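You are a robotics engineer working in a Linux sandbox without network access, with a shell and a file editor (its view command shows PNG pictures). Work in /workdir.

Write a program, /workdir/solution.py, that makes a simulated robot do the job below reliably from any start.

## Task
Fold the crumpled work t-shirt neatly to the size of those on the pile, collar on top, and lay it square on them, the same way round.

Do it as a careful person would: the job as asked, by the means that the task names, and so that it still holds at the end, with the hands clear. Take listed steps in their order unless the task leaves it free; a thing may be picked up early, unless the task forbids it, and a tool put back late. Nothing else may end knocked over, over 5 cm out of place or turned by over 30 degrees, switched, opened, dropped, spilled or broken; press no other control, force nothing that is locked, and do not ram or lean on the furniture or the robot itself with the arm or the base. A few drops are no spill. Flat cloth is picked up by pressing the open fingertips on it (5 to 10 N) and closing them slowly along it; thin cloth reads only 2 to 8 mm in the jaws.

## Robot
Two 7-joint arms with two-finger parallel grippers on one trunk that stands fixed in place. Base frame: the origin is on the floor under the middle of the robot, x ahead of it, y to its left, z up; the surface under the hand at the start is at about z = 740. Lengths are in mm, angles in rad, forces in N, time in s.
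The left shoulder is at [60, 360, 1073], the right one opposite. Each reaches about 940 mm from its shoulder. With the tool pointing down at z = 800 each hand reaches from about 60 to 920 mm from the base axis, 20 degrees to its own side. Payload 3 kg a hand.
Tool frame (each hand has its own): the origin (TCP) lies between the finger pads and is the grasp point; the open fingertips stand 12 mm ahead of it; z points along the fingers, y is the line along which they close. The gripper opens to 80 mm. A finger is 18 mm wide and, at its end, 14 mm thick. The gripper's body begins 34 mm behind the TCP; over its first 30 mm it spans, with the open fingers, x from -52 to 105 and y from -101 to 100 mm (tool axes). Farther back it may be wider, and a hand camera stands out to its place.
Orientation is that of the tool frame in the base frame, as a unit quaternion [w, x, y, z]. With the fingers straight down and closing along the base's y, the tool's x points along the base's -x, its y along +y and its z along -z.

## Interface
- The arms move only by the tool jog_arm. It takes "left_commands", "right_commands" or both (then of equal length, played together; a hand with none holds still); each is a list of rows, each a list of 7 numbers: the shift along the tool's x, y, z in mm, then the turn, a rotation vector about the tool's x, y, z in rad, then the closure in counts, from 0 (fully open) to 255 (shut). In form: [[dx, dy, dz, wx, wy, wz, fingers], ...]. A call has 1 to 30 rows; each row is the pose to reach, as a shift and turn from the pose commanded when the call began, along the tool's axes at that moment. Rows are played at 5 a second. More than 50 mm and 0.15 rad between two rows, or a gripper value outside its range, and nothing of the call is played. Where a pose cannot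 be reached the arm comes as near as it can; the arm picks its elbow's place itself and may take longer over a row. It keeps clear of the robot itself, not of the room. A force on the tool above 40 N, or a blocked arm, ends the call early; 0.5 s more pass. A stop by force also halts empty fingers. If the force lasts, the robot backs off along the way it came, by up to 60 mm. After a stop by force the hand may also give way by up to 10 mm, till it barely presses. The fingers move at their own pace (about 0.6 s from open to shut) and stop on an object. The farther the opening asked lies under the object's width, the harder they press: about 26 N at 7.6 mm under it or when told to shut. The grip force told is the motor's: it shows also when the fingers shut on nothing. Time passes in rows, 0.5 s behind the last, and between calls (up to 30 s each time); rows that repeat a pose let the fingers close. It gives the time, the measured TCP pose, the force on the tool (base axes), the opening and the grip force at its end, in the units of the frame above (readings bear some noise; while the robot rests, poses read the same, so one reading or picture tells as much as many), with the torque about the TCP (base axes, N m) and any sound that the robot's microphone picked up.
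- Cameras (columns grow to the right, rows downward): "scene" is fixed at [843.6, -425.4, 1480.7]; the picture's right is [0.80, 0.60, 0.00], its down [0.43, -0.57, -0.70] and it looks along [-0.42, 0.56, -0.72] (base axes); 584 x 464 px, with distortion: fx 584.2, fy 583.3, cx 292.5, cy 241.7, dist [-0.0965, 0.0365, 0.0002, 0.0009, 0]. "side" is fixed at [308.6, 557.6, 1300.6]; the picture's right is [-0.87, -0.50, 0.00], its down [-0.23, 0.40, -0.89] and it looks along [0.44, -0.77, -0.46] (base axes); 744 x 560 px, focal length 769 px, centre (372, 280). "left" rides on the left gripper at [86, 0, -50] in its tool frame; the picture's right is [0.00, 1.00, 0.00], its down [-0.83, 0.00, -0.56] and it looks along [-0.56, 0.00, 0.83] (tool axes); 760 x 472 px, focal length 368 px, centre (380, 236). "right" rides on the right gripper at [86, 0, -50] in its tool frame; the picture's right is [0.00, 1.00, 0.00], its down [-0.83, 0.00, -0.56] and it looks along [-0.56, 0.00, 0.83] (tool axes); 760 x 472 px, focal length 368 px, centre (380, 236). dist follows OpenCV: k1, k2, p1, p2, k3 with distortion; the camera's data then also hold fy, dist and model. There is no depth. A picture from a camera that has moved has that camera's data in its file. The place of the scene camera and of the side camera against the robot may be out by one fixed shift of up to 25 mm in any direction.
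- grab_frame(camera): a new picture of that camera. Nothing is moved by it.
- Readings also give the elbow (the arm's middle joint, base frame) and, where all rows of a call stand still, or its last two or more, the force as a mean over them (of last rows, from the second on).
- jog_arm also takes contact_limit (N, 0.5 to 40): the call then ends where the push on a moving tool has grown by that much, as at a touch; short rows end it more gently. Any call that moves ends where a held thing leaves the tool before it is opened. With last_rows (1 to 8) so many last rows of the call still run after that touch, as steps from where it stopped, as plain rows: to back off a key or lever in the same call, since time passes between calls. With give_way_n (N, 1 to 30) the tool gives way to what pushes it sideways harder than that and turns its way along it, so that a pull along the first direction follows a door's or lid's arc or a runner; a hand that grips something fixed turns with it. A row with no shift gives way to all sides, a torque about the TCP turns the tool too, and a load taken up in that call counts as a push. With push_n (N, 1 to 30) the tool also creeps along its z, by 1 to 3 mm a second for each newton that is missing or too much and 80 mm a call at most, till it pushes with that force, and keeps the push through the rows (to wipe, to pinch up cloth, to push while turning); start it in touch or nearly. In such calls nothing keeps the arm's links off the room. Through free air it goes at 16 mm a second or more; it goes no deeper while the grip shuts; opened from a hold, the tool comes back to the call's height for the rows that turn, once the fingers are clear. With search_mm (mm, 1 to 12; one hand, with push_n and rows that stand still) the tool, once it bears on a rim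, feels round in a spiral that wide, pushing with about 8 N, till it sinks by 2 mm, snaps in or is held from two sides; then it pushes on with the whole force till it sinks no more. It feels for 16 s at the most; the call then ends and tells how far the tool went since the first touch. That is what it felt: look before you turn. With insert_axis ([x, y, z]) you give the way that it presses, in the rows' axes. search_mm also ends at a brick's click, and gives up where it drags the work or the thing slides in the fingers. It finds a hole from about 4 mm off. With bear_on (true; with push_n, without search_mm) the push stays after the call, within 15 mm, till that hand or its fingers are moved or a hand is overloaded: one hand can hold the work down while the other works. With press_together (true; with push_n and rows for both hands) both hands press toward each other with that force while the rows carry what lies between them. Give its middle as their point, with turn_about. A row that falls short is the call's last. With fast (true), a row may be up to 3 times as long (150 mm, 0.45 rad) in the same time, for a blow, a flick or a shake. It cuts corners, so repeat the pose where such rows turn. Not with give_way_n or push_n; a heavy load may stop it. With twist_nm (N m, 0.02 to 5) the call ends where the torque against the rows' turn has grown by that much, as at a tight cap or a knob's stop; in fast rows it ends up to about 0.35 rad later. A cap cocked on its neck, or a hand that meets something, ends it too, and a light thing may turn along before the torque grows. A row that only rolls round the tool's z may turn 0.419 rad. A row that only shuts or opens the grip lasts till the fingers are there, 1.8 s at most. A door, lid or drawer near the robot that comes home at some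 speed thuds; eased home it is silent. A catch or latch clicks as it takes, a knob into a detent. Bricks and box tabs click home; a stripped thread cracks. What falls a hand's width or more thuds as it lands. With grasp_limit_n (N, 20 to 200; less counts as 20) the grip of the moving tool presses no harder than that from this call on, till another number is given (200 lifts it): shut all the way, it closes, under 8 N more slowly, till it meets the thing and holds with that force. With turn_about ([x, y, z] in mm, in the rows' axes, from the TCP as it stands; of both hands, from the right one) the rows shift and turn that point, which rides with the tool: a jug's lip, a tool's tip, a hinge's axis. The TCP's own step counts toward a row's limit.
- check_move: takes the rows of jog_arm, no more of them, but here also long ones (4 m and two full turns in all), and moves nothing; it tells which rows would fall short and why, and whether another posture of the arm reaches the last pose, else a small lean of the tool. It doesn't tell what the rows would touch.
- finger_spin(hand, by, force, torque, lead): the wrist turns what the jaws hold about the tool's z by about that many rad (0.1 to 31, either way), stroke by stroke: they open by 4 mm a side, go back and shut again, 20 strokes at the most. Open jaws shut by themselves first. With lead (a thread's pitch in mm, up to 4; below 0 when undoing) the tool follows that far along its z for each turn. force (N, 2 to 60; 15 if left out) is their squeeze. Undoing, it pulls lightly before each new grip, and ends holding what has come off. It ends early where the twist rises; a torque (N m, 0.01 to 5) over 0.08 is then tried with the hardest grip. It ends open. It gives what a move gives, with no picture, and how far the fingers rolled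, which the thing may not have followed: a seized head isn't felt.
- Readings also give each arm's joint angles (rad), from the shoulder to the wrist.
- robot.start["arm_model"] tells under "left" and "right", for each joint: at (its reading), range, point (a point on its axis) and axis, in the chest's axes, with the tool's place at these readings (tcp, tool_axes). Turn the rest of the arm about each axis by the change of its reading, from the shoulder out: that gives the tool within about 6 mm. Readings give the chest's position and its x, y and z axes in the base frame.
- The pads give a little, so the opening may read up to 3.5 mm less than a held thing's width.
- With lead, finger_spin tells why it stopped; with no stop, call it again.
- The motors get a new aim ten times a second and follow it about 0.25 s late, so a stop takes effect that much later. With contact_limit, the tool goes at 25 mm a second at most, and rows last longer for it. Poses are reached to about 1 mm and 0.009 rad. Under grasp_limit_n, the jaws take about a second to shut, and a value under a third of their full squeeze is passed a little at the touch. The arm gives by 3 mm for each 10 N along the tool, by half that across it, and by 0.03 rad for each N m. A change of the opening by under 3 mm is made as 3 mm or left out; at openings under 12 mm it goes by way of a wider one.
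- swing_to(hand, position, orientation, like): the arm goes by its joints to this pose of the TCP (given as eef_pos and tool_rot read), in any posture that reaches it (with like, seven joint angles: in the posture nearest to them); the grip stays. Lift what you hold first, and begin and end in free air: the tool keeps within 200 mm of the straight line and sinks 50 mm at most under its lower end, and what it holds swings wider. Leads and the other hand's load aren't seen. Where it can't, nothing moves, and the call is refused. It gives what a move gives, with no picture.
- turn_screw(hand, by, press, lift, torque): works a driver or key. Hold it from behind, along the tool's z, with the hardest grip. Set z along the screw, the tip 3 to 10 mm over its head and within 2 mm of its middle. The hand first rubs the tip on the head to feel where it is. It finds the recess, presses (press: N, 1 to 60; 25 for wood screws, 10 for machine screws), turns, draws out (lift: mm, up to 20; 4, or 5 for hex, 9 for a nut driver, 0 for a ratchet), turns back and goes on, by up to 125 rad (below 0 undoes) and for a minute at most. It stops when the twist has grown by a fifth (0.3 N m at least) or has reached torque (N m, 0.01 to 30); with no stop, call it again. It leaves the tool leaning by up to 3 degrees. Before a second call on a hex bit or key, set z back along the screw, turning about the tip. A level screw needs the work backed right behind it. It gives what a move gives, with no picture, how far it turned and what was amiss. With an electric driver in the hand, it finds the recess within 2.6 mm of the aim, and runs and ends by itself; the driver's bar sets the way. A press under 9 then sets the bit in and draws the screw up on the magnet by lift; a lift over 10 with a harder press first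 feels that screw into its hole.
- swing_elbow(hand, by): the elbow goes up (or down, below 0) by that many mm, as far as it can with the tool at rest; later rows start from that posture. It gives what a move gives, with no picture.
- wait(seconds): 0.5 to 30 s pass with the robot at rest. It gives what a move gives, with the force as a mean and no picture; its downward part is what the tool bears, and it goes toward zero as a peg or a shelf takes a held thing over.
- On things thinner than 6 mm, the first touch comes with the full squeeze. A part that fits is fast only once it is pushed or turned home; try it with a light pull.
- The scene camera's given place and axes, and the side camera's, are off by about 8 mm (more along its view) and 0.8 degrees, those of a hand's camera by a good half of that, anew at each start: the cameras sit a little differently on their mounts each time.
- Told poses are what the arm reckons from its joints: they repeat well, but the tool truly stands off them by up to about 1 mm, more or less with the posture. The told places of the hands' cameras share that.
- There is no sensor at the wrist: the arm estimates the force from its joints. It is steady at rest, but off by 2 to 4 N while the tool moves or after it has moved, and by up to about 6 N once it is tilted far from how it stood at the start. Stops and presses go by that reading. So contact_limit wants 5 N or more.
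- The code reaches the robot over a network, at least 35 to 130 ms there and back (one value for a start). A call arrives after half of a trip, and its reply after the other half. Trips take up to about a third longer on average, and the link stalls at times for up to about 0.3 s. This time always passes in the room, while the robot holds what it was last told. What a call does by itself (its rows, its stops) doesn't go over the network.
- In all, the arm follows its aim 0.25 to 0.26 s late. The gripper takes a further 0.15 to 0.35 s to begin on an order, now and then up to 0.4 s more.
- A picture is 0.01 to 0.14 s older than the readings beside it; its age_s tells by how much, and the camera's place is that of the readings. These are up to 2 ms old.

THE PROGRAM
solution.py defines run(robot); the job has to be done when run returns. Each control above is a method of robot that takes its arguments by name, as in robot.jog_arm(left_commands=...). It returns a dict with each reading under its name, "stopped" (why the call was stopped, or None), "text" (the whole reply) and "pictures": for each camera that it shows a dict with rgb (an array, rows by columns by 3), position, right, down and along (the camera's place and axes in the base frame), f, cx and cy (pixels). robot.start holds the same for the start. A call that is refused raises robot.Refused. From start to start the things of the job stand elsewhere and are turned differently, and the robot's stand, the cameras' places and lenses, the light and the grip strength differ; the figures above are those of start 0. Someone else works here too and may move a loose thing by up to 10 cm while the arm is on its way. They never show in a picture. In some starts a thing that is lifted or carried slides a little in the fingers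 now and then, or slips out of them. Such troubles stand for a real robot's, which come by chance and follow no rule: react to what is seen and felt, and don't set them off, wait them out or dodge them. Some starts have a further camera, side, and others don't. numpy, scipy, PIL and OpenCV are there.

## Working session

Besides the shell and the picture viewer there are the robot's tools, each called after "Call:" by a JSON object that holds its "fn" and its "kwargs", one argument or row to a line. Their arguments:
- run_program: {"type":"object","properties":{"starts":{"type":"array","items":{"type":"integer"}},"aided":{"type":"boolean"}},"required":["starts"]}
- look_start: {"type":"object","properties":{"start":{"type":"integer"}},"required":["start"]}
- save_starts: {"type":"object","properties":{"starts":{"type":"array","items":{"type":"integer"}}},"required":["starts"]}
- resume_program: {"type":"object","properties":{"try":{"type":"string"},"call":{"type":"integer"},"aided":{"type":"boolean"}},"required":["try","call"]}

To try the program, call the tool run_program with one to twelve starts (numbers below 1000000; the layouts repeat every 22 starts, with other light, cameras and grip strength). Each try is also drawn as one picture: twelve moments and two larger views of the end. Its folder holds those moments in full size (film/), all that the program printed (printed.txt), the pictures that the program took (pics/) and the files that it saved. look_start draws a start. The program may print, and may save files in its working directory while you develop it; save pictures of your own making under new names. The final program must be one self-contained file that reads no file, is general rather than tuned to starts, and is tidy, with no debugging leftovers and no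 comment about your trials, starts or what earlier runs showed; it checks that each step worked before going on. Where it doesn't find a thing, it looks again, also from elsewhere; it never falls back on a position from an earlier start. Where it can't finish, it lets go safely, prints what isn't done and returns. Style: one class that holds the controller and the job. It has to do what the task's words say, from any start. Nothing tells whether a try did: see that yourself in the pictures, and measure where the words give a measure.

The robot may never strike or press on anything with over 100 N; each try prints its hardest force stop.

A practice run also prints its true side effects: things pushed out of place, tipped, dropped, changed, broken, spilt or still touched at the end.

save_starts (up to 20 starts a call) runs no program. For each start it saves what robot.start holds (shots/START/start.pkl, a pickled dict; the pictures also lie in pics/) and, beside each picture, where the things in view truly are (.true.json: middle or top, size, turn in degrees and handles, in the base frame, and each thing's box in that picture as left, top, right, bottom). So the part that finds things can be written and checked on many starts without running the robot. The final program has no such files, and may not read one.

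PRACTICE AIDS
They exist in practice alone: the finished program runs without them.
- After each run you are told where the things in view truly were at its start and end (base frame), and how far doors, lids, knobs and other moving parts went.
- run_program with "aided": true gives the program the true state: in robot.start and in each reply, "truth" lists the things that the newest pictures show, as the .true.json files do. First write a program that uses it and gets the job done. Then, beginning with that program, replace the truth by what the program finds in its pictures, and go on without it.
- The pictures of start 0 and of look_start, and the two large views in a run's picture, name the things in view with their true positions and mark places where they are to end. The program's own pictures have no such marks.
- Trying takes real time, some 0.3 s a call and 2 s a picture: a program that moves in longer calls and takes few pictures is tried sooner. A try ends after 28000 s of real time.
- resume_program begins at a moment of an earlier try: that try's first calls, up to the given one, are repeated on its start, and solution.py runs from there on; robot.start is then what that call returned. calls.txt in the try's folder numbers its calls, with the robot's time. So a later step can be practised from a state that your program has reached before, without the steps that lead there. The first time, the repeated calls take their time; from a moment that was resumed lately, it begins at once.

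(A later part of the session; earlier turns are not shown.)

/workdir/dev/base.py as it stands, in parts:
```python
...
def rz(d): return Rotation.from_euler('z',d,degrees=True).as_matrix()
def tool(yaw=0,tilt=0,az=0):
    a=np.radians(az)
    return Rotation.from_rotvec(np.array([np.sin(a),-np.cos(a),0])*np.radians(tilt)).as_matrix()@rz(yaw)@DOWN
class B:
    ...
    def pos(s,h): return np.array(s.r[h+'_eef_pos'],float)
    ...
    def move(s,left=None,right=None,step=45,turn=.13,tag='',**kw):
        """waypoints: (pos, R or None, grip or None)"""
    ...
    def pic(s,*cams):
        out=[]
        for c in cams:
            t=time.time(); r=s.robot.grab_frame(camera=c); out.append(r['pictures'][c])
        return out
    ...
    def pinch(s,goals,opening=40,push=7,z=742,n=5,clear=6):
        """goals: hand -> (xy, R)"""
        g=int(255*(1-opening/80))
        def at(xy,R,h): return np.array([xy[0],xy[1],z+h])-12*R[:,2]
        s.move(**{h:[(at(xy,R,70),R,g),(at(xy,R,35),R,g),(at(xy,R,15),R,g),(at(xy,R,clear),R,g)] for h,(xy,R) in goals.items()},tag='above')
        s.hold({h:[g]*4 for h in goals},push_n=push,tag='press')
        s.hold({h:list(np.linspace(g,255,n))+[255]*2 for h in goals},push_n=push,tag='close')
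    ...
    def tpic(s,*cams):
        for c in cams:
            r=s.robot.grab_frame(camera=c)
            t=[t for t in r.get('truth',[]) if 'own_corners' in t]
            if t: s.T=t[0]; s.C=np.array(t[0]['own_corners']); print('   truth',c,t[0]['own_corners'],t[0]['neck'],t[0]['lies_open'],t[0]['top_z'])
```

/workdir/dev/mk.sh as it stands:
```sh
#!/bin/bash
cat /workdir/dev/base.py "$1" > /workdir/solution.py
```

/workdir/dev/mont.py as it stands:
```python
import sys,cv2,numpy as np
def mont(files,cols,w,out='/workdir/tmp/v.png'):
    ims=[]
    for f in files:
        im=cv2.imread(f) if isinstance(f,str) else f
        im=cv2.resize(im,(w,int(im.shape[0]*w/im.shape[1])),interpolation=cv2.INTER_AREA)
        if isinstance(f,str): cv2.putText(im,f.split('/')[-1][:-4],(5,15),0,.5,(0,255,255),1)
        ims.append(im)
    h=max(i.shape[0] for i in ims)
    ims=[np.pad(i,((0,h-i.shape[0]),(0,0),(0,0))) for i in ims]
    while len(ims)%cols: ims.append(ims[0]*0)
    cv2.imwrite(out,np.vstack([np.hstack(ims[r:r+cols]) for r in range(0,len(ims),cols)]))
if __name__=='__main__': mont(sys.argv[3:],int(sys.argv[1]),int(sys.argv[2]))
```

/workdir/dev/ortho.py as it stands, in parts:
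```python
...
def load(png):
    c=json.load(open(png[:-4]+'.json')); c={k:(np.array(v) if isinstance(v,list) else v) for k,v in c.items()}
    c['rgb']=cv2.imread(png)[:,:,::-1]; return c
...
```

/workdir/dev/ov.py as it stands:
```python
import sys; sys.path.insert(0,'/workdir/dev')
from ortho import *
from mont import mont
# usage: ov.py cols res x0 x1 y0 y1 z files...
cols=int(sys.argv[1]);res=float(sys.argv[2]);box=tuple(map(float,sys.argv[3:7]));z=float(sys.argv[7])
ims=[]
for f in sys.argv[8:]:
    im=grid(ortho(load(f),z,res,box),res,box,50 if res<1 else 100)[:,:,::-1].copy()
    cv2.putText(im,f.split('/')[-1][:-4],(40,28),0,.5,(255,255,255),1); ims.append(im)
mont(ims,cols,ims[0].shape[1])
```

View /workdir/start0/pics/000_scene.png

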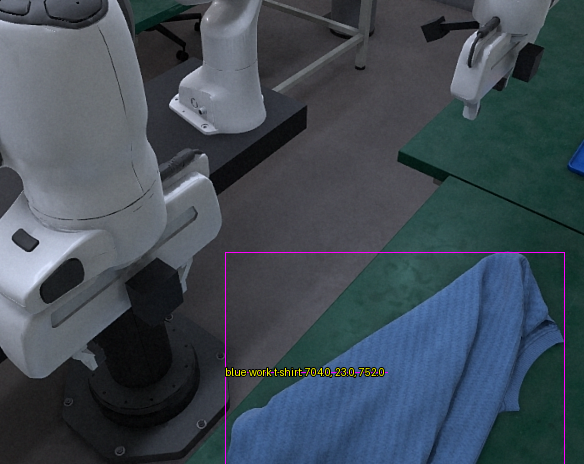

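```bash
cd /workdir; for r in 008 009 010 011 012 013; do echo == $r; ls runs/${r}_start1/pics | grep png | tr '\n' ' '; echo; cat runs/${r}_start1/printed.txt | cut -c1-330; done; cat dev/e5.py dev/e6.py dev/e7.py dev/e8.py dev/e9.py
```

```text
== 008
000_left.png 000_right.png 000_scene.png 000_side.png 009_right.png 012_right.png 013_scene.png 
[3.2 real 1] up stop=None l:[600.1, 254.9, 900.0] F[0.3, -1.0, -0.5] w80.0 r:[450.2, -300.2, 1149.7] F[0.4, -0.7, -0.2] w80.0
[4.7 real 4] above stop=None l:[602.6, 254.9, 764.7] F[-0.2, 0.5, 0.5] w50.1 r:[450.2, -299.9, 1150.1] F[-0.5, -0.7, 0.7] w80.0
[6.1 real 10] press stop=None l:[603.5, 254.9, 760.4] F[-0.6, 1.8, 4.7] w49.9 r:[450.1, -299.9, 1150.2] F[-0.2, -0.9, 0.5] w80.0
[9.4 real 28] close stop=None l:[603.9, 254.4, 760.1] F[0.4, 1.5, 6.5] w8.2 r:[449.9, -300.1, 1150.2] F[-0.1, -0.7, 0.6] w80.0
[14.4 real 56] lift stop=None l:[564.3, 148.2, 1686.4] F[-0.3, 1.2, -2.9] w6.9 r:[450.0, -300.0, 1150.2] F[-0.1, 0.5, 0.0] w80.0
[17.8 real 70] look stop=None l:[564.4, 148.7, 1685.6] F[-0.4, 0.3, -2.5] w6.9 r:[450.1, -399.4, 1149.5] F[-1.2, 1.0, 0.3] w80.0
    {'name': 'blue work t-shirt', 'centre': [584.0, 113.0, 1430.0], 'corners': [[699.0, 99.0, 1455.0], [573.0, 177.0, 1674.0], [479.0, 85.0, 1153.0], [667.0, 36.0, 1285.0]], 'top_z': 1705.0, 'own_corners': [[567.0, 92.0, 1084.0], [679.0, 42.0, 1286.0], [607.0, 118.0, 1603.0], [575.0, 172.0, 1172.0]], 'lies_open': 0.06, 'neck': [
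[21.5 real 88] lay stop=None l:[559.8, 379.5, 1380.7] F[-0.6, 1.4, -1.7] w6.8 r:[560.8, -60.7, 1099.3] F[-1.0, -0.2, -0.1] w80.0
    {'name': 'blue work t-shirt', 'centre': [573.0, 375.0, 1105.0], 'corners': [[676.0, 337.0, 1130.0], [605.0, 442.0, 913.0], [479.0, 437.0, 835.0], [545.0, 304.0, 915.0]], 'top_z': 1393.0, 'own_corners': [[531.0, 389.0, 756.0], [633.0, 286.0, 942.0], [610.0, 365.0, 1279.0], [569.0, 450.0, 857.0]], 'lies_open': 0.07, 'neck': [6
== 009
014_scene.png 019_right.png 020_scene.png 026_right.png 
[23.8 real 10] back stop=None l:[560.4, 129.1, 1419.5] F[-0.5, 0.6, -2.1] w6.8 r:[519.6, -150.9, 1000.5] F[0.5, 1.4, 0.0] w80.0
[26.7 real 25] lay stop=None l:[558.7, 379.5, 1149.6] F[-1.4, 0.6, -1.0] w6.4 r:[519.7, -151.2, 1000.4] F[1.2, -0.3, 0.0] w80.0
[28.3 real 32] look stop=None l:[558.0, 379.5, 1149.9] F[0.4, 0.8, -0.8] w6.4 r:[540.5, 59.7, 949.0] F[-0.5, 0.2, 0.1] w80.0
   truth right [[515.0, 75.0, 745.0], [602.0, 219.0, 742.0], [601.0, 357.0, 1041.0], [552.0, 263.0, 741.0]] [649.0, 350.0, 962.0] 0.13 1164.0
   truth scene [[515.0, 75.0, 745.0], [602.0, 219.0, 742.0], [601.0, 359.0, 1041.0], [552.0, 263.0, 741.0]] [648.0, 349.0, 962.0] 0.13 1164.0
[30.4 real 42] above stop=None l:[558.1, 379.7, 1149.8] F[-1.0, 0.7, -1.8] w6.4 r:[515.5, 107.3, 760.5] F[-0.7, 0.9, 3.7] w40.3
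[31.8 real 48] press stop=None l:[558.0, 379.7, 1149.9] F[-1.2, 0.8, -1.7] w6.4 r:[515.4, 106.7, 756.4] F[-1.3, -0.7, 3.8] w40.2
[35.5 real 62] close stop=None l:[558.0, 379.7, 1149.9] F[-1.1, 0.8, -1.8] w6.4 r:[517.0, 107.1, 755.8] F[1.3, -0.5, 7.2] w3.1
[36.6 real 67] lift stop=None l:[558.0, 379.6, 1149.9] F[-0.7, 0.4, -1.4] w6.4 r:[513.3, 104.3, 826.0] F[-0.7, -0.1, 0.5] w3.1
   truth right [[522.0, 76.0, 802.0], [602.0, 219.0, 742.0], [601.0, 357.0, 1041.0], [552.0, 263.0, 741.0]] [647.0, 348.0, 962.0] 0.12 1164.0
== 010
028_right.png 032_left.png 033_scene.png 035_left.png 036_scene.png 
[38.3 real 12] open stop=None l:[560.2, 381.2, 1149.9] F[0.5, 0.7, 0.3] w79.7 r:[540.8, 49.7, 1000.3] F[-0.1, 0.3, -0.8] w3.1
[42.6 real 30] lift stop=None l:[450.3, 449.1, 1099.9] F[1.2, 0.0, -2.2] w79.7 r:[582.9, -120.4, 1719.6] F[-1.8, -1.3, -1.1] w3.1
   truth left [[614.0, -140.0, 1710.0], [577.0, -170.0, 1327.0], [640.0, -95.0, 998.0], [579.0, -126.0, 1212.0]] [543.0, -96.0, 1078.0] 0.06 1731.0
   truth scene [[614.0, -140.0, 1710.0], [578.0, -167.0, 1327.0], [638.0, -99.0, 999.0], [579.0, -126.0, 1213.0]] [544.0, -96.0, 1079.0] 0.06 1731.0
[47.3 real 60] lay stop=None l:[560.4, 100.1, 979.8] F[-0.2, 0.3, -1.1] w79.7 r:[558.6, -268.7, 1280.8] F[-1.6, -0.5, 0.1] w3.0
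   truth left [[584.0, -295.0, 1271.0], [568.0, -285.0, 874.0], [605.0, 77.0, 741.0], [567.0, -258.0, 761.0]] [481.0, -38.0, 742.0] 0.16 1288.0
   truth scene [[584.0, -295.0, 1270.0], [565.0, -284.0, 874.0], [605.0, 77.0, 741.0], [561.0, -254.0, 761.0]] [481.0, -38.0, 742.0] 0.16 1287.0
== 011
038_scene.png 044_scene.png 045_side.png 049_right.png 050_side.png 
[49.4 real 10] above stop=None l:[592.9, 52.0, 761.1] F[0.2, -0.6, 2.8] w35.6 r:[559.0, -269.1, 1281.1] F[-0.4, 0.2, -0.1] w3.0
[50.8 real 17] press stop=None l:[593.0, 51.5, 759.3] F[-2.0, 0.7, 5.3] w35.8 r:[558.8, -269.1, 1281.2] F[-0.4, 0.2, 0.0] w3.0
[53.5 real 31] close stop=None l:[593.3, 51.5, 758.5] F[-1.6, 1.2, 7.0] w3.5 r:[558.8, -269.1, 1281.2] F[-0.3, 0.1, -0.3] w3.0
[58.3 real 57] lift stop=None l:[478.5, 399.1, 1296.2] F[-0.3, -0.8, -3.7] w3.4 r:[480.0, -268.5, 1300.3] F[-0.5, -0.3, 0.0] w2.9
   truth scene [[490.0, -279.0, 1262.0], [479.0, -51.0, 925.0], [507.0, 407.0, 1128.0], [453.0, 71.0, 892.0]] [464.0, 362.0, 1110.0] 0.14 1309.0
   truth side [[490.0, -280.0, 1262.0], [482.0, -52.0, 924.0], [509.0, 411.0, 1129.0], [457.0, 70.0, 892.0]] [465.0, 360.0, 1110.0] 0.13 1309.0
[63.4 real 88] lay stop=None l:[868.7, 399.1, 761.6] F[-0.6, -0.1, 0.7] w3.4 r:[868.5, -271.5, 761.7] F[-1.5, -0.7, 3.7] w2.9
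[68.3 real 101] off stop=None l:[498.8, 399.5, 1196.3] F[0.4, -0.6, -1.8] w33.5 r:[500.4, -98.6, 1324.4] F[0.9, -0.5, 0.1] w32.8
   truth right [[865.0, -301.0, 746.0], [512.0, -42.0, 742.0], [737.0, 467.0, 744.0], [472.0, 60.0, 751.0]] [686.0, 365.0, 745.0] 0.57 763.0
   truth side [[865.0, -301.0, 746.0], [512.0, -42.0, 742.0], [737.0, 467.0, 744.0], [472.0, 60.0, 751.0]] [686.0, 365.0, 745.0] 0.57 763.0
== 012
053_side.png 061_scene.png 062_side.png 067_right.png 068_side.png 
[71.4 real 2] pre stop=None l:[560.1, 209.7, 950.6] F[0.1, 0.6, 0.2] w36.5 r:[798.9, -269.2, 950.1] F[-0.8, 0.1, 1.0] w35.8
[73.4 real 6] above stop=None l:[566.2, 213.4, 759.9] F[0.1, 0.5, -1.2] w36.5 r:[867.6, -269.4, 760.1] F[0.1, -0.2, 4.3] w35.8
[75.5 real 16] press stop=None l:[566.3, 213.4, 754.7] F[-0.7, 0.5, 7.6] w35.5 r:[868.0, -269.7, 758.9] F[0.6, 0.9, 5.6] w35.8
[83.4 real 54] close stop=None l:[567.0, 213.1, 754.7] F[-0.4, -1.4, 7.9] w2.1 r:[869.5, -269.5, 758.6] F[0.4, 1.8, 6.9] w2.1
[88.3 real 74] lift stop=None l:[450.1, 370.7, 1296.5] F[0.8, -1.4, -2.5] w2.0 r:[452.7, -197.1, 1297.1] F[-1.2, 0.9, 0.6] w2.1
   truth scene [[472.0, -215.0, 1264.0], [495.0, -182.0, 831.0], [499.0, 322.0, 759.0], [400.0, 270.0, 1148.0]] [449.0, 404.0, 1101.0] 0.14 1294.0
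   truth side [[472.0, -215.0, 1263.0], [496.0, -182.0, 831.0], [500.0, 322.0, 759.0], [399.0, 270.0, 1148.0]] [447.0, 403.0, 1101.0] 0.14 1294.0
[95.8 real 113] lay stop=None l:[899.3, 370.2, 762.7] F[-4.1, -0.5, 4.8] w2.0 r:[901.1, -199.3, 761.4] F[-1.2, 2.1, 2.3] w2.1
[102.5 real 136] off stop=None l:[498.5, 400.6, 1194.3] F[0.1, -0.1, -0.2] w80.0 r:[498.5, -51.0, 1328.9] F[-1.6, -0.2, 0.0] w80.0
   truth right [[890.0, -237.0, 744.0], [451.0, -211.0, 742.0], [410.0, 329.0, 679.0], [759.0, 270.0, 755.0]] [720.0, 414.0, 742.0] 0.86 776.0
   truth side [[890.0, -237.0, 744.0], [451.0, -211.0, 742.0], [410.0, 329.0, 679.0], [759.0, 270.0, 755.0]] [720.0, 414.0, 742.0] 0.86 776.0
== 013
071_side.png 079_scene.png 080_side.png 084_right.png 085_side.png 
[106.7 real 2] pre stop=None l:[580.0, 390.2, 950.9] F[-0.1, 0.1, -0.2] w35.9 r:[540.5, -201.2, 950.6] F[0.4, 0.4, 1.0] w36.0
[108.4 real 5] above stop=None l:[582.9, 393.4, 759.7] F[-0.1, 0.2, -1.2] w35.9 r:[539.7, -200.3, 759.8] F[-1.0, 0.2, 2.1] w36.0
[109.8 real 11] press stop=None l:[582.7, 393.4, 754.6] F[-2.0, -1.0, 6.5] w35.9 r:[539.9, -200.3, 755.4] F[-1.0, 0.2, 3.6] w36.0
[115.9 real 40] close stop=None l:[582.9, 393.8, 754.5] F[-1.2, 0.6, 7.4] w2.5 r:[540.3, -199.9, 755.0] F[-1.5, 0.7, 7.0] w2.3
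[119.5 real 78] lift stop=None l:[519.5, 394.8, 1296.8] F[0.9, 0.1, -2.6] w2.3 r:[521.5, -195.7, 1297.2] F[0.6, 1.0, -0.8] w2.3
   truth scene [[534.0, -175.0, 937.0], [515.0, -192.0, 1158.0], [460.0, 341.0, 1070.0], [575.0, 290.0, 815.0]] [515.0, 420.0, 1156.0] 0.18 1297.0
   truth side [[532.0, -175.0, 937.0], [514.0, -192.0, 1158.0], [462.0, 340.0, 1070.0], [574.0, 288.0, 815.0]] [516.0, 421.0, 1156.0] 0.17 1297.0
[125.2 real 141] lay stop=None l:[899.8, 390.5, 771.8] F[-1.7, 0.8, -1.7] w2.7 r:[898.8, -195.6, 772.0] F[-0.7, 1.0, 0.5] w2.3
[129.5 real 155] off stop=None l:[500.4, 399.6, 1200.7] F[-0.2, 1.1, -1.9] w80.0 r:[499.6, -50.7, 1328.9] F[-0.5, -0.3, 1.5] w80.0
   truth right [[563.0, -179.0, 742.0], [776.0, -194.0, 744.0], [689.0, 320.0, 766.0], [424.0, 310.0, 746.0]] [785.0, 424.0, 742.0] 0.73 774.0
   truth side [[563.0, -179.0, 742.0], [776.0, -194.0, 744.0], [689.0, 320.0, 766.0], [424.0, 310.0, 746.0]] [785.0, 424.0, 742.0] 0.73 774.0
def run(robot):
    b=B(robot)
    b.move(left=([600,255,900],tool(-90)),right=([450,-300,1150],tool(0)),tag='up')
    b.pinch({'left':((603,255),tool(-90))},opening=50,clear=10)
    b.move(left=[([600,255,1000],),([580,200,1300],tool(-90,45,-20)),([560,150,1690],tool(-90,85,-20))],tag='lift')
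    b.move(right=([450,-400,1150],tool(90,55,90)),tag='look')
    b.pic('right'); b.truth()
    b.move(left=[([560,120,1600],),([560,380,1380],tool(-90,60,0))],right=[([450,-300,1150],tool(70,20,90)),([560,-60,1100],tool(90,0))],tag='lay')
    b.pic('right','scene'); b.truth()
def run(robot):
    b=B(robot)
    b.move(left=([560,130,1420],tool(-90,60,-20)),right=([520,-150,1000],tool(90,0)),tag='back')
    b.move(left=[([560,130,1400],),([560,130,1380],),([560,130,1360],),([560,380,1150],tool(-90,45,0))],step=40,tag='lay')
    b.move(right=([540,60,950],tool(90,0)),tag='look')
    b.tpic('right','scene')
    c=b.C[0]
    b.pinch({'right':((c[0],c[1]+30),tool(90))},opening=40)
    b.move(right=([c[0],c[1]+30,830],),tag='lift')
    b.tpic('right')
def run(robot):
    b=B(robot)
    b.move(left=([560,380,1150],None,0),right=([540,50,1000],),tag='open')
    b.move(left=[([500,450,1150],tool(-90,45,0)),([480,480,1150],tool(-90,45,-30)),([450,450,1100],tool(-90,55,-90))],
           right=[([560,0,1200],tool(90,20,20)),([570,-80,1450],tool(90,55,20)),([580,-120,1720],tool(90,88,20))],tag='lift')
    b.tpic('left','scene')
    low=b.C[np.argmin(b.C[:,2])]
    z=1720-(low[2]-740)-20
    b.move(right=[([560,30,z],tool(90,85,30)),([560,30,z-30]+np.array([0,-100,0]),),([560,-270,z-160],tool(90,75,10))],left=[([480,400,1100],tool(-90,30,-90)),([520,300,1050],tool(-90,0,-90)),([560,100,980],tool(-90,0,-90))],step=40,tag='lay')
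    b.tpic('left','scene')
def run(robot):
    b=B(robot)
    b.pinch({'left':((592,52),tool(-90))},opening=36)
    b.move(left=[([580,80,900],),([480,400,1300],tool(-90,30,-90))],right=[([540,-280,1280],),([480,-270,1300],tool(90,30,90))],tag='lift')
    b.tpic('scene','side')
    b.move(left=[([400,400,1250],),([400,400,1050],),([850,400,790],tool(-90,20,0)),([870,400,760],)],right=[([400,-270,1250],),([400,-270,1050],),([850,-270,790],tool(90,20,0)),([870,-270,760],)],tag='lay')
    b.move(left=[(None,None,150),(None,None,150),([850,400,850],),([500,400,1200],tool(0,-10))],right=[(None,None,150),(None,None,150),([850,-270,850],),([500,-100,1330],tool(0,-15))],tag='off')
    b.tpic('right','side')
def run(robot):
    b=B(robot)
    b.move(left=([560,210,950],tool(-45),140),right=([800,-270,950],tool(0,5),140),tag='pre')
    b.pinch({'left':((566,212),tool(-20)),'right':((868,-268),tool(0,10))},opening=36)
    b.move(left=[([570,230,850],),([560,370,1150],tool(-90,20,-90)),([450,370,1300],tool(-90,30,-90))],right=[([850,-260,850],),([600,-200,1150],tool(60,20,90)),([450,-200,1300],tool(90,30,90))],tag='lift')
    b.tpic('scene','side')
    b.move(left=[([380,370,1250],),([380,370,1100],),([880,370,790],tool(-90,20,0)),([900,370,760],)],right=[([380,-200,1250],),([380,-200,1100],),([880,-200,790],tool(90,20,0)),([900,-200,760],)],tag='lay')
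    b.move(left=[(None,None,150),(None,None,150),([880,370,850],),([500,400,1200],tool(0,-10),0)],right=[(None,None,150),(None,None,150),([880,-200,850],),([500,-50,1330],tool(0,-15),0)],tag='off')
    b.tpic('right','side')
```

```bash
cd /workdir; python3 dev/ov.py 2 2 300 1150 -750 700 742 runs/008_start1/pics/000_right.png runs/011_start1/pics/049_right.png runs/012_start1/pics/067_right.png runs/013_start1/pics/084_right.png
```

```text
(no output)
```

View /workdir/tmp/v.png

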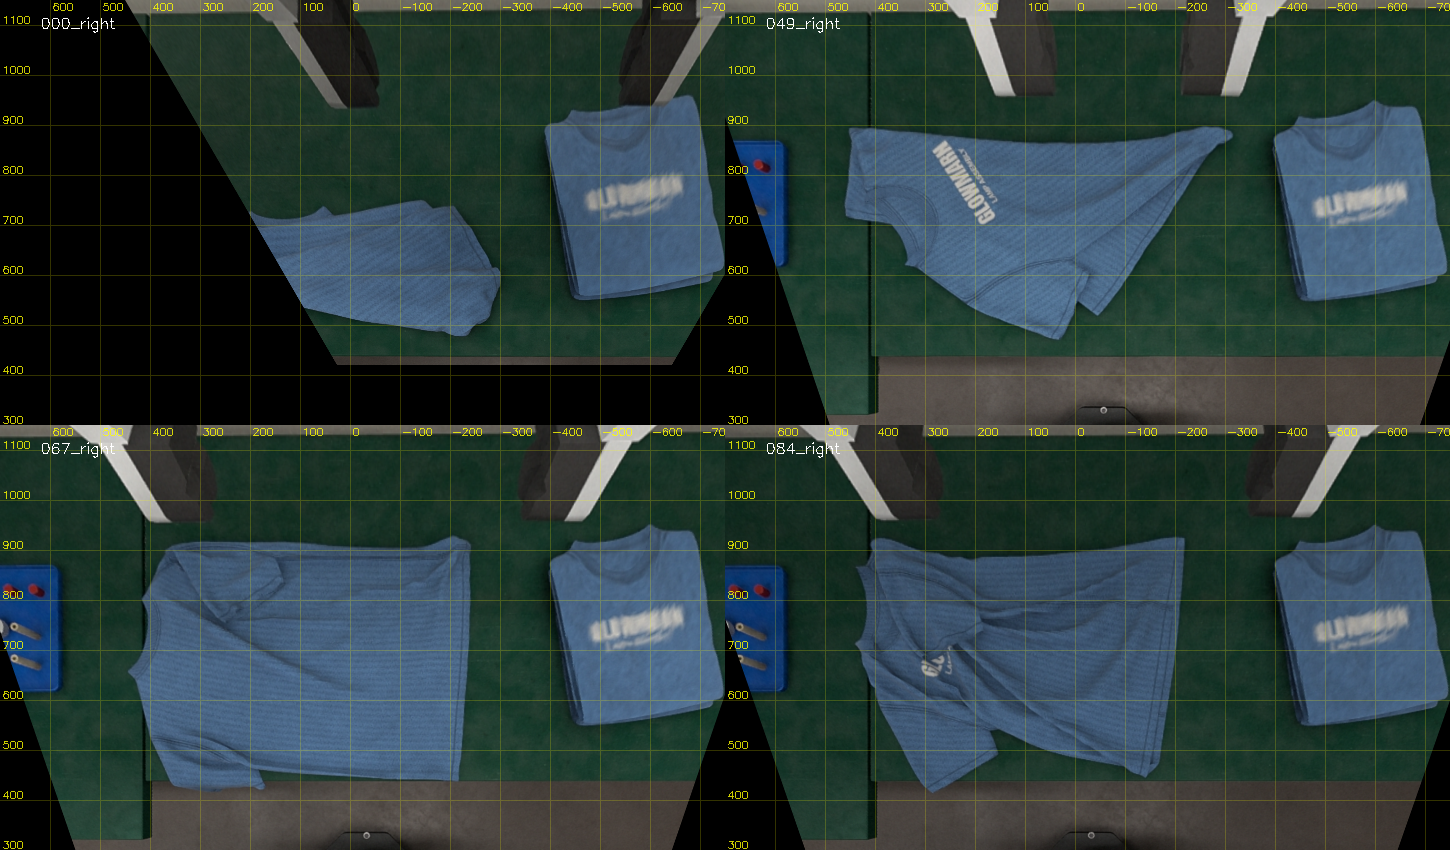

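```bash
cd /workdir; cat shots/1/pics/000_right.true.json | head -c 2500; echo; tail -5 runs/012_start1/calls.txt | cut -c1-200; python3 - <<'E'
import json,glob,numpy as np
xe={0:534,1:430,2:490,3:476,4:474,5:425,6:578,7:360,8:490,9:380,10:482,11:390,12:470,13:430,14:532,15:470,16:418,17:386,18:390,19:380,20:485,21:482}
for n in range(22):
    seen={}
    for f in glob.glob(f'shots/{n}/pics/*.true.json'):
        d=json.load(open(f)); 
        d=d if isinstance(d,list) else d.get('things',d)
        for t in d: seen[t['name']]=t
    print(n,xe[n],[(k,v.get('top',v.get('centre',v.get('middle'))),v.get('turn')) for k,v in seen.items()])
E
```

```text
{"time_s": 0.0, "things": [{"name": "blue work t-shirt", "centre": [597.0, -1.0, 752.0], "corners": [[722.0, 208.0, 742.0], [565.0, 285.0, 758.0], [469.0, -231.0, 750.0], [681.0, -240.0, 753.0]], "top_z": 792.0, "own_corners": [[538.0, -256.0, 741.0], [691.0, -136.0, 742.0], [669.0, 151.0, 744.0], [567.0, -210.0, 741.0]], "lies_open": 0.33, "neck": [706.0, 130.0, 742.0], "box": [387, 70, 760, 282]}]}
44 88.5 s grab_frame
45 95.8 s jog_arm
46 102.5 s jog_arm
47 102.5 s grab_frame
48 102.6 s grab_frame
0 534 [('blue work t-shirt', [704.0, 23.0, 752.0], None), ('folded work t-shirt', [790.0, -491.0, 769.0], None)]
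1 430 [('blue work t-shirt', [597.0, -1.0, 752.0], None)]
2 490 [('blue work t-shirt', [705.0, 102.0, 752.0], None), ('folded work t-shirt', [734.0, -450.0, 749.0], None)]
3 476 [('blue work t-shirt', [671.0, 53.0, 752.0], None), ('folded work t-shirt', [760.0, -523.0, 749.0], None)]
4 474 [('blue work t-shirt', [663.0, 115.0, 752.0], None), ('folded work t-shirt', [719.0, -386.0, 749.0], None)]
5 425 [('blue work t-shirt', [617.0, -25.0, 752.0], None), ('folded work t-shirt', [677.0, -548.0, 749.0], None)]
6 578 [('blue work t-shirt', [764.0, 100.0, 752.0], None), ('folded work t-shirt', [822.0, -453.0, 749.0], None)]
7 360 [('blue work t-shirt', [627.0, 26.0, 752.0], None), ('folded work t-shirt', [615.0, -525.0, 749.0], None)]
8 490 [('blue work t-shirt', [716.0, 44.0, 752.0], None), ('folded work t-shirt', [762.0, -457.0, 749.0], None)]
9 380 [('blue work t-shirt', [555.0, 139.0, 752.0], None), ('folded work t-shirt', [687.0, -412.0, 749.0], None)]
10 482 [('blue work t-shirt', [702.0, -96.0, 752.0], None)]
11 390 [('blue work t-shirt', [547.0, 147.0, 752.0], None), ('folded work t-shirt', [687.0, -405.0, 749.0], None)]
12 470 [('blue work t-shirt', [678.0, -36.0, 752.0], None), ('spacer sleeve', [711.0, 634.0, 765.0], None)]
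13 430 [('blue work t-shirt', [687.0, 78.0, 752.0], None), ('folded work t-shirt', [658.0, -452.0, 749.0], None)]
14 532 [('blue work t-shirt', [688.0, -14.0, 752.0], None), ('folded work t-shirt', [821.0, -526.0, 769.0], None)]
15 470 [('blue work t-shirt', [655.0, 116.0, 752.0], None), ('folded work t-shirt', [805.0, -410.0, 749.0], None)]
16 418 [('blue work t-shirt', [643.0, 59.0, 752.0], None), ('folded work t-shirt', [729.0, -472.0, 749.0], None)]
17 386 [('blue work t-shirt', [513.0, -11.0, 752.0], None)]
18 390 [('blue work t-shirt', [530.0, -9.0, 752.0], None), ('folded work t-shirt', [716.0, -528.0, 769.0], None)]
19 380 [('blue work t-shirt', [644.0, 86.0, 752.0], None), ('folded work t-shirt', [720.0, -430.0, 749.0], None)]
20 485 [('blue work t-shirt', [666.0, 77.0, 752.0], None), ('folded work t-shirt', [783.0, -449.0, 749.0], None)]
21 482 [('blue work t-shirt', [669.0, 83.0, 752.0], None), ('folded work t-shirt', [790.0, -457.0, 749.0], None)]
```

```bash
cd /workdir; cat > dev/e11.py <<'E'
def run(robot):
    b=B(robot); print('wall',time.time())
    b.move(right=([550,-400,1200],tool(0,-15)),tag='over')
    r=robot.grab_frame(camera='right')
    T=[t for t in r['truth'] if 'folded' in t['name']]
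    for t in T: print(t)
    t=T[0]; c=np.array(t.get('centre',t.get('middle')))
    key=[k for k in t if 'turn' in k or 'yaw' in k][0]
    a=t[key]+90
    R=rz(a); fwd=R[:,0]; lf=R[:,1]
    p=c-fwd*(186+35); p[2]=757
    b.move(right=[(p+[0,0,120],tool(a),0),(p,)],tag='down')
    b.move(right=(p+fwd*55,),step=10,tag='push',contact_limit=15)
    q=b.pos('right')
    b.move(right=[(q-fwd*20,),(q-fwd*20+[0,0,100],),([550,-400,1200],tool(0,-15))],tag='up')
    r=robot.grab_frame(camera='right')
    for t in r['truth']:
        if 'folded' in t['name']: print(t)
    print('wall',time.time())
E
dev/mk.sh dev/e11.py
```

```text
(no output)
```

Call:
{"fn": "run_program", "kwargs": {
  "starts": [4,9,11],
  "aided": true
}}

```text
start 4: the program crashed; ended at 2 s after 2 calls; force stops 0; side effects: none; picture: runs/014_start4/film.png
truly, at the start (base frame, mm): blue work t-shirt middle [663.0, 115.0, 752.0], its own corners (two of the hem, then the upper outer ends) [[605.0, -141.0, 741.0], [758.0, -20.0, 742.0], [735.0, 267.0, 744.0], [634.0, -94.0, 741.0]], the middle of its top edge [771.0, 246.0, 742.0], 33% lying open; folded work t-shirt middle [713.0, -377.0, 769.0], turned -91.0 degrees; folded work t-shirt middle [719.0, -386.0, 749.0], turned -93.0 degrees
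truly, at the end (base frame, mm): blue work t-shirt middle [663.0, 115.0, 752.0], its own corners (two of the hem, then the upper outer ends) [[605.0, -141.0, 741.0], [758.0, -20.0, 742.0], [735.0, 267.0, 744.0], [634.0, -94.0, 741.0]], the middle of its top edge [771.0, 246.0, 742.0], 33% lying open
wall 1798169149.0526328
[1.8 real 1] over stop=None l:[458.9, 323.1, 1058.0] F[0.4, 0.3, -0.6] w79.9 r:[549.8, -400.1, 1200.3] F[1.2, 1.5, 0.5] w79.9
Traceback (most recent call last):
  File "solution.py", line 86, in run
    t=T[0]; c=np.array(t.get('centre',t.get('middle')))
      ~^^^
IndexError: list index out of range

start 9: the program crashed; ended at 2 s after 2 calls; force stops 0; side effects: none; picture: runs/014_start9/film.png
truly, at the start (base frame, mm): blue work t-shirt middle [555.0, 139.0, 752.0], its own corners (two of the hem, then the upper outer ends) [[475.0, -110.0, 741.0], [637.0, -3.0, 742.0], [639.0, 285.0, 744.0], [508.0, -66.0, 741.0]], the middle of its top edge [674.0, 261.0, 742.0], 33% lying open; folded work t-shirt middle [684.0, -398.0, 769.0], turned -96.0 degrees; folded work t-shirt middle [687.0, -412.0, 749.0], turned -99.0 degrees
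truly, at the end (base frame, mm): blue work t-shirt middle [555.0, 139.0, 752.0], its own corners (two of the hem, then the upper outer ends) [[475.0, -110.0, 741.0], [637.0, -3.0, 742.0], [639.0, 285.0, 744.0], [508.0, -66.0, 741.0]], the middle of its top edge [674.0, 261.0, 742.0], 33% lying open
wall 1798169149.3636327
[1.8 real 1] over stop=None l:[573.3, 311.2, 1068.2] F[-0.5, -1.0, 0.0] w80.0 r:[549.6, -400.0, 1200.2] F[-0.5, 1.4, -0.7] w80.0
Traceback (most recent call last):
  File "solution.py", line 86, in run
    t=T[0]; c=np.array(t.get('centre',t.get('middle')))
      ~^^^
IndexError: list index out of range

start 11: the program crashed; ended at 2 s after 2 calls; force stops 0; side effects: none; picture: runs/014_start11/film.png
truly, at the start (base frame, mm): blue work t-shirt middle [547.0, 147.0, 752.0], its own corners (two of the hem, then the upper outer ends) [[509.0, -112.0, 741.0], [652.0, 20.0, 742.0], [606.0, 304.0, 744.0], [534.0, -63.0, 741.0]], the middle of its top edge [645.0, 286.0, 742.0], 33% lying open; folded work t-shirt middle [683.0, -390.0, 769.0], turned -95.0 degrees; folded work t-shirt middle [687.0, -405.0, 749.0], turned -98.0 degrees
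truly, at the end (base frame, mm): blue work t-shirt middle [547.0, 147.0, 752.0], its own corners (two of the hem, then the upper outer ends) [[509.0, -112.0, 741.0], [652.0, 20.0, 742.0], [606.0, 304.0, 744.0], [534.0, -63.0, 741.0]], the middle of its top edge [645.0, 286.0, 742.0], 33% lying open
wall 1798169148.8221183
[2.0 real 1] over stop=None l:[551.6, 329.9, 1003.2] F[-0.1, 0.2, -0.7] w80.0 r:[549.9, -400.0, 1199.8] F[-0.3, -0.7, -1.6] w80.0
Traceback (most recent call last):
  File "solution.py", line 86, in run
    t=T[0]; c=np.array(t.get('centre',t.get('middle')))
      ~^^^
IndexError: list index out of range
```

```bash
cd /workdir; cat > dev/e11.py <<'E'
def run(robot):
    b=B(robot); print('wall',time.time())
    x=b.pos('left')[0]
    c,a={459:([716,-381,0],-2),573:([685,-405,0],-7),552:([685,-397,0],-6)}[min((459,573,552),key=lambda v:abs(v-x))]
    c=np.array(c,float)
    R=rz(a); fwd=R[:,0]; lf=R[:,1]
    b.move(right=([450,-400,1300],tool(0,-15)),tag='over'); b.pic('right')
    p=c-fwd*(186+35); p[2]=757
    b.move(right=[(p+[0,0,120],tool(a),0),(p,)],tag='down')
    b.move(right=(p+fwd*55,),step=10,tag='push',contact_limit=15)
    q=b.pos('right')
    b.move(right=[(q-fwd*20,),(q-fwd*20+[0,0,100],),([450,-400,1300],tool(0,-15))],tag='up')
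    r=robot.grab_frame(camera='right')
    for t in r['truth']:
        if 'folded' in t['name']: print(t)
    print('wall',time.time())
E
dev/mk.sh dev/e11.py
```

```text
(no output)
```

Call:
{"fn": "run_program", "kwargs": {
  "starts": [4,9],
  "aided": true
}}

```text
start 4: the program ran to its end; ended at 12 s after 6 calls; force stops 0; side effects: none; picture: runs/015_start4/film.png
truly, at the start (base frame, mm): blue work t-shirt middle [663.0, 115.0, 752.0], its own corners (two of the hem, then the upper outer ends) [[605.0, -141.0, 741.0], [758.0, -20.0, 742.0], [735.0, 267.0, 744.0], [634.0, -94.0, 741.0]], the middle of its top edge [771.0, 246.0, 742.0], 33% lying open; folded work t-shirt middle [713.0, -377.0, 769.0], turned -91.0 degrees; folded work t-shirt middle [719.0, -386.0, 749.0], turned -93.0 degrees
truly, at the end (base frame, mm): blue work t-shirt middle [663.0, 115.0, 752.0], its own corners (two of the hem, then the upper outer ends) [[605.0, -141.0, 741.0], [758.0, -20.0, 742.0], [735.0, 267.0, 744.0], [634.0, -94.0, 741.0]], the middle of its top edge [771.0, 246.0, 742.0], 33% lying open
wall 1798169182.0815952
[2.2 real 1] over stop=None l:[459.0, 322.9, 1057.9] F[0.7, 0.0, -0.9] w79.9 r:[449.3, -399.9, 1299.6] F[0.6, 1.3, -0.1] w79.9
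[5.5 real 3] down stop=None l:[458.6, 323.1, 1058.3] F[0.0, 0.6, -0.9] w79.9 r:[493.8, -375.2, 757.0] F[-0.3, -0.4, 1.3] w79.9
[8.4 real 6] push stop=stopped in row 6 (right hand): the force on the tool changed by as much as was asked; the commanded pose now lies on the row's line, as far along as the tool got l:[458.7, 323.0, 1058.2] F[0.1, 1.4, -1.7] w79.9 r:[543.7, -375.6, 757.2] F[1.4, 0.0, 1.5] w79.9
clock: 8.4
left_eef_pos: [458.7, 323.0, 1058.2]
left_tool_rot: [0.0, 0.0, 1.0, 0.0]
left_ft_force: [0.1, 1.4, -1.7]
left_wrist_torque: [-0.28, 0.01, 0.01]
left_grip_width: 79.9
left_grasp_force: 0.0
left_joint angles: [0.051, -0.435, 0.04, 2.552, 0.019, 1.025, 0.077]
left_elbow: [1.0, 360.1, 1393.8]
right_eef_pos: [543.7, -375.6, 757.2]
right_tool_rot: [-0.001, 0.019, 1.0, -0.002]
right_ft_force: [1.4, 0.0, 1.5]
right_wrist_torque: [0.02, 0.15, 0.0]
right_grip_width: 79.9
right_grasp_force: 0.0
right_joint angles: [0.007, 0.482, -0.031, 2.405, 0.044, 0.257, -0.024]
right_elbow: [279.9, -360.9, 1314.9]
right joints allow a turn about the tool's z of: [2.793, -4.363]
chest position: [-0.1, 0.0, 1073.0]
chest axes: [[1.0, 0.0, 0.0001], [0.0, 1.0, 0.0], [-0.0001, 0.0, 1.0]]
stopped in row 6 (right hand): the force on the tool changed by as much as was asked; the commanded pose now lies on the row's line, as far along as the tool got
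[11.8 real 7] up stop=None l:[458.9, 322.9, 1058.1] F[0.2, 0.3, -0.7] w79.9 r:[450.1, -400.1, 1299.9] F[1.4, 1.3, 0.3] w79.9
wall 1798169190.522307

start 9: the program ran to its end; ended at 12 s after 6 calls; force stops 0; side effects: none; picture: runs/015_start9/film.png
truly, at the start (base frame, mm): blue work t-shirt middle [555.0, 139.0, 752.0], its own corners (two of the hem, then the upper outer ends) [[475.0, -110.0, 741.0], [637.0, -3.0, 742.0], [639.0, 285.0, 744.0], [508.0, -66.0, 741.0]], the middle of its top edge [674.0, 261.0, 742.0], 33% lying open; folded work t-shirt middle [684.0, -398.0, 769.0], turned -96.0 degrees; folded work t-shirt middle [687.0, -412.0, 749.0], turned -99.0 degrees
truly, at the end (base frame, mm): blue work t-shirt middle [555.0, 139.0, 752.0], its own corners (two of the hem, then the upper outer ends) [[475.0, -110.0, 741.0], [637.0, -3.0, 742.0], [639.0, 285.0, 744.0], [508.0, -66.0, 741.0]], the middle of its top edge [674.0, 261.0, 742.0], 33% lying open
wall 1798169182.3392937
[2.2 real 1] over stop=None l:[573.4, 311.1, 1068.2] F[-1.4, 1.3, -0.2] w80.0 r:[449.4, -399.2, 1300.0] F[-0.1, 0.8, -0.8] w80.0
[5.5 real 4] down stop=None l:[573.0, 311.3, 1068.5] F[0.6, -1.1, -0.6] w80.0 r:[461.7, -380.6, 756.9] F[1.3, -0.2, -0.1] w80.0
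[8.2 real 6] push stop=stopped in row 6 (right hand): the force on the tool changed by as much as was asked; the commanded pose now lies on the row's line, as far along as the tool got l:[573.4, 311.0, 1068.2] F[-0.5, -1.1, -1.3] w80.0 r:[508.8, -384.4, 757.5] F[0.4, -0.3, -0.1] w80.0
clock: 8.2
left_eef_pos: [573.4, 311.0, 1068.2]
left_tool_rot: [0.0, 0.001, 1.0, 0.0]
left_ft_force: [-0.5, -1.1, -1.3]
left_wrist_torque: [-0.06, -0.18, -0.05]
left_grip_width: 80.0
left_grasp_force: 0.0
left_joint angles: [0.037, -0.089, 0.056, 2.183, 0.005, 1.049, 0.087]
left_elbow: [114.2, 353.1, 1395.1]
right_eef_pos: [508.8, -384.4, 757.5]
right_tool_rot: [-0.004, 0.064, 0.998, -0.002]
right_ft_force: [0.4, -0.3, -0.1]
right_wrist_torque: [0.11, 0.1, -0.06]
right_grip_width: 80.0
right_grasp_force: 0.1
right_joint angles: [0.019, 0.431, -0.054, 2.513, 0.093, 0.208, 0.007]
right_elbow: [267.1, -360.1, 1326.1]
right joints allow a turn about the tool's z of: [2.793, -4.538]
chest position: [0.1, -0.0, 1073.0]
chest axes: [[1.0, 0.0, 0.0], [0.0, 1.0, 0.0], [0.0, 0.0, 1.0]]
stopped in row 6 (right hand): the force on the tool changed by as much as was asked; the commanded pose now lies on the row's line, as far along as the tool got
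[11.6 real 8] up stop=None l:[573.5, 310.8, 1068.3] F[0.2, -2.0, -0.3] w80.0 r:[449.2, -399.7, 1299.6] F[-0.1, 0.6, 0.4] w80.0
wall 1798169190.993212
```

```bash
cd /workdir; ls runs/015_start4/pics runs/015_start9/pics | grep png; python3 dev/ov.py 4 1.3 420 1000 -640 -180 779 runs/015_start4/pics/00[1-9]_right.png runs/015_start9/pics/00[1-9]_right.png
```

```text
000_left.png
000_right.png
000_scene.png
000_side.png
002_right.png
008_right.png
000_left.png
000_right.png
000_scene.png
000_side.png
002_right.png
008_right.png
```

View /workdir/tmp/v.png

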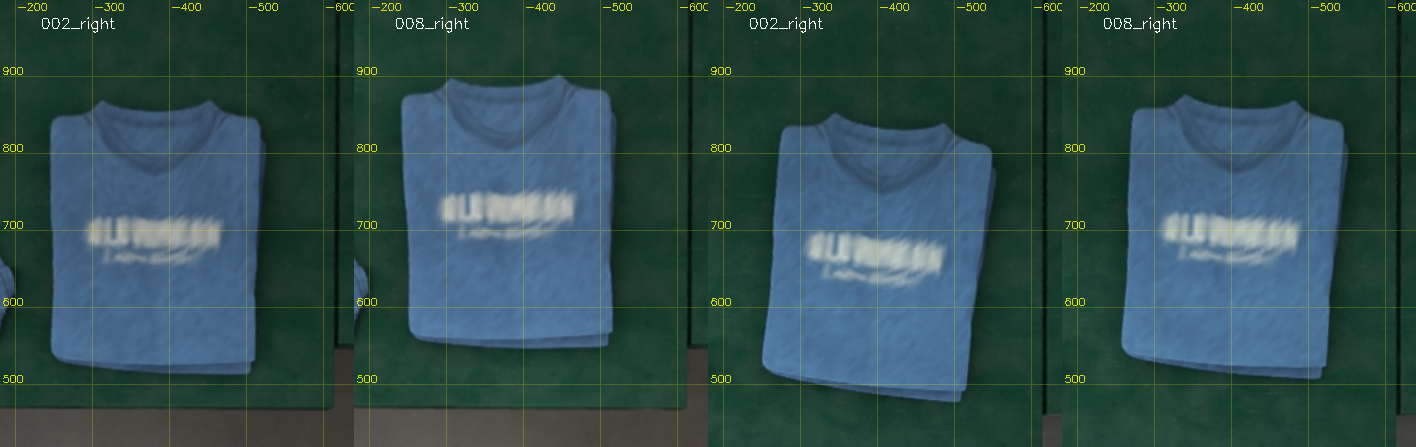

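View /workdir/runs/015_start4/film.png

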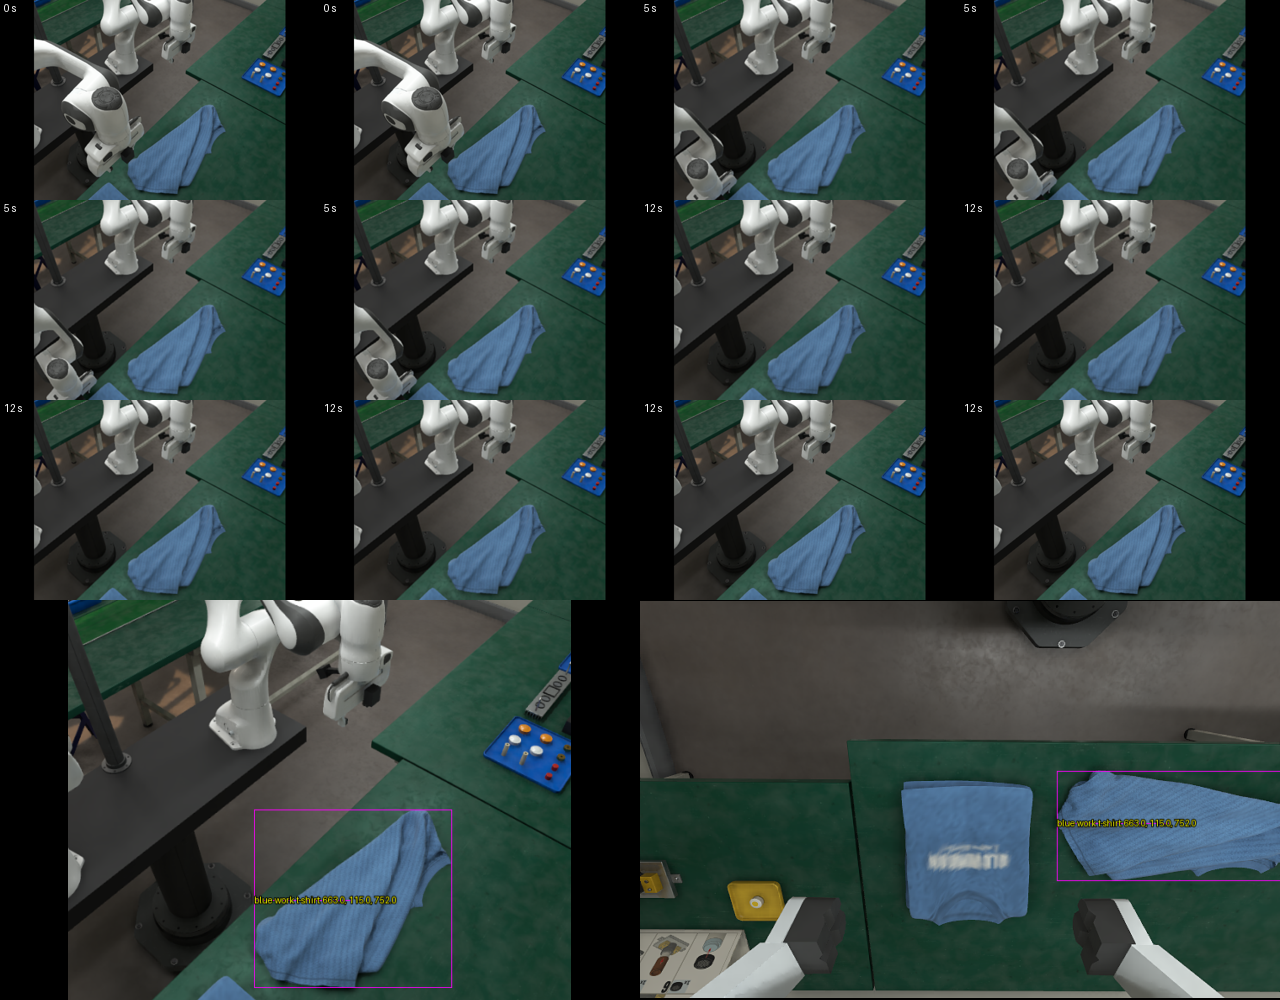

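```bash
cd /workdir; cat > dev/e12.py <<'E'
def run(robot):
    b=B(robot)
    b.move(left=([560,300,900],tool(0),100),right=([620,-330,900],tool(0),140),tag='pre')
    b.move(left=([420,450,1000],tool(0),100),tag='pre')
    for (xy,o,p) in [((520,-150),76,7),((640,-150),76,20),((760,-150),36,20)]:
        b.pinch({'right':(xy,tool(90))},opening=o,push=p,n=4)
        b.move(right=([xy[0],xy[1],830],),tag='lift')
        b.move(left=([xy[0],xy[1]-0,830]+np.array([0,330,150]),tool(-90,0)),tag='x') if 0 else None
        b.tpic('right','side')
        b.move(right=[([xy[0],xy[1],770],),(None,None,0),([xy[0],xy[1],830],)],tag='down')
E
dev/mk.sh dev/e12.py
```

```text
(no output)
```

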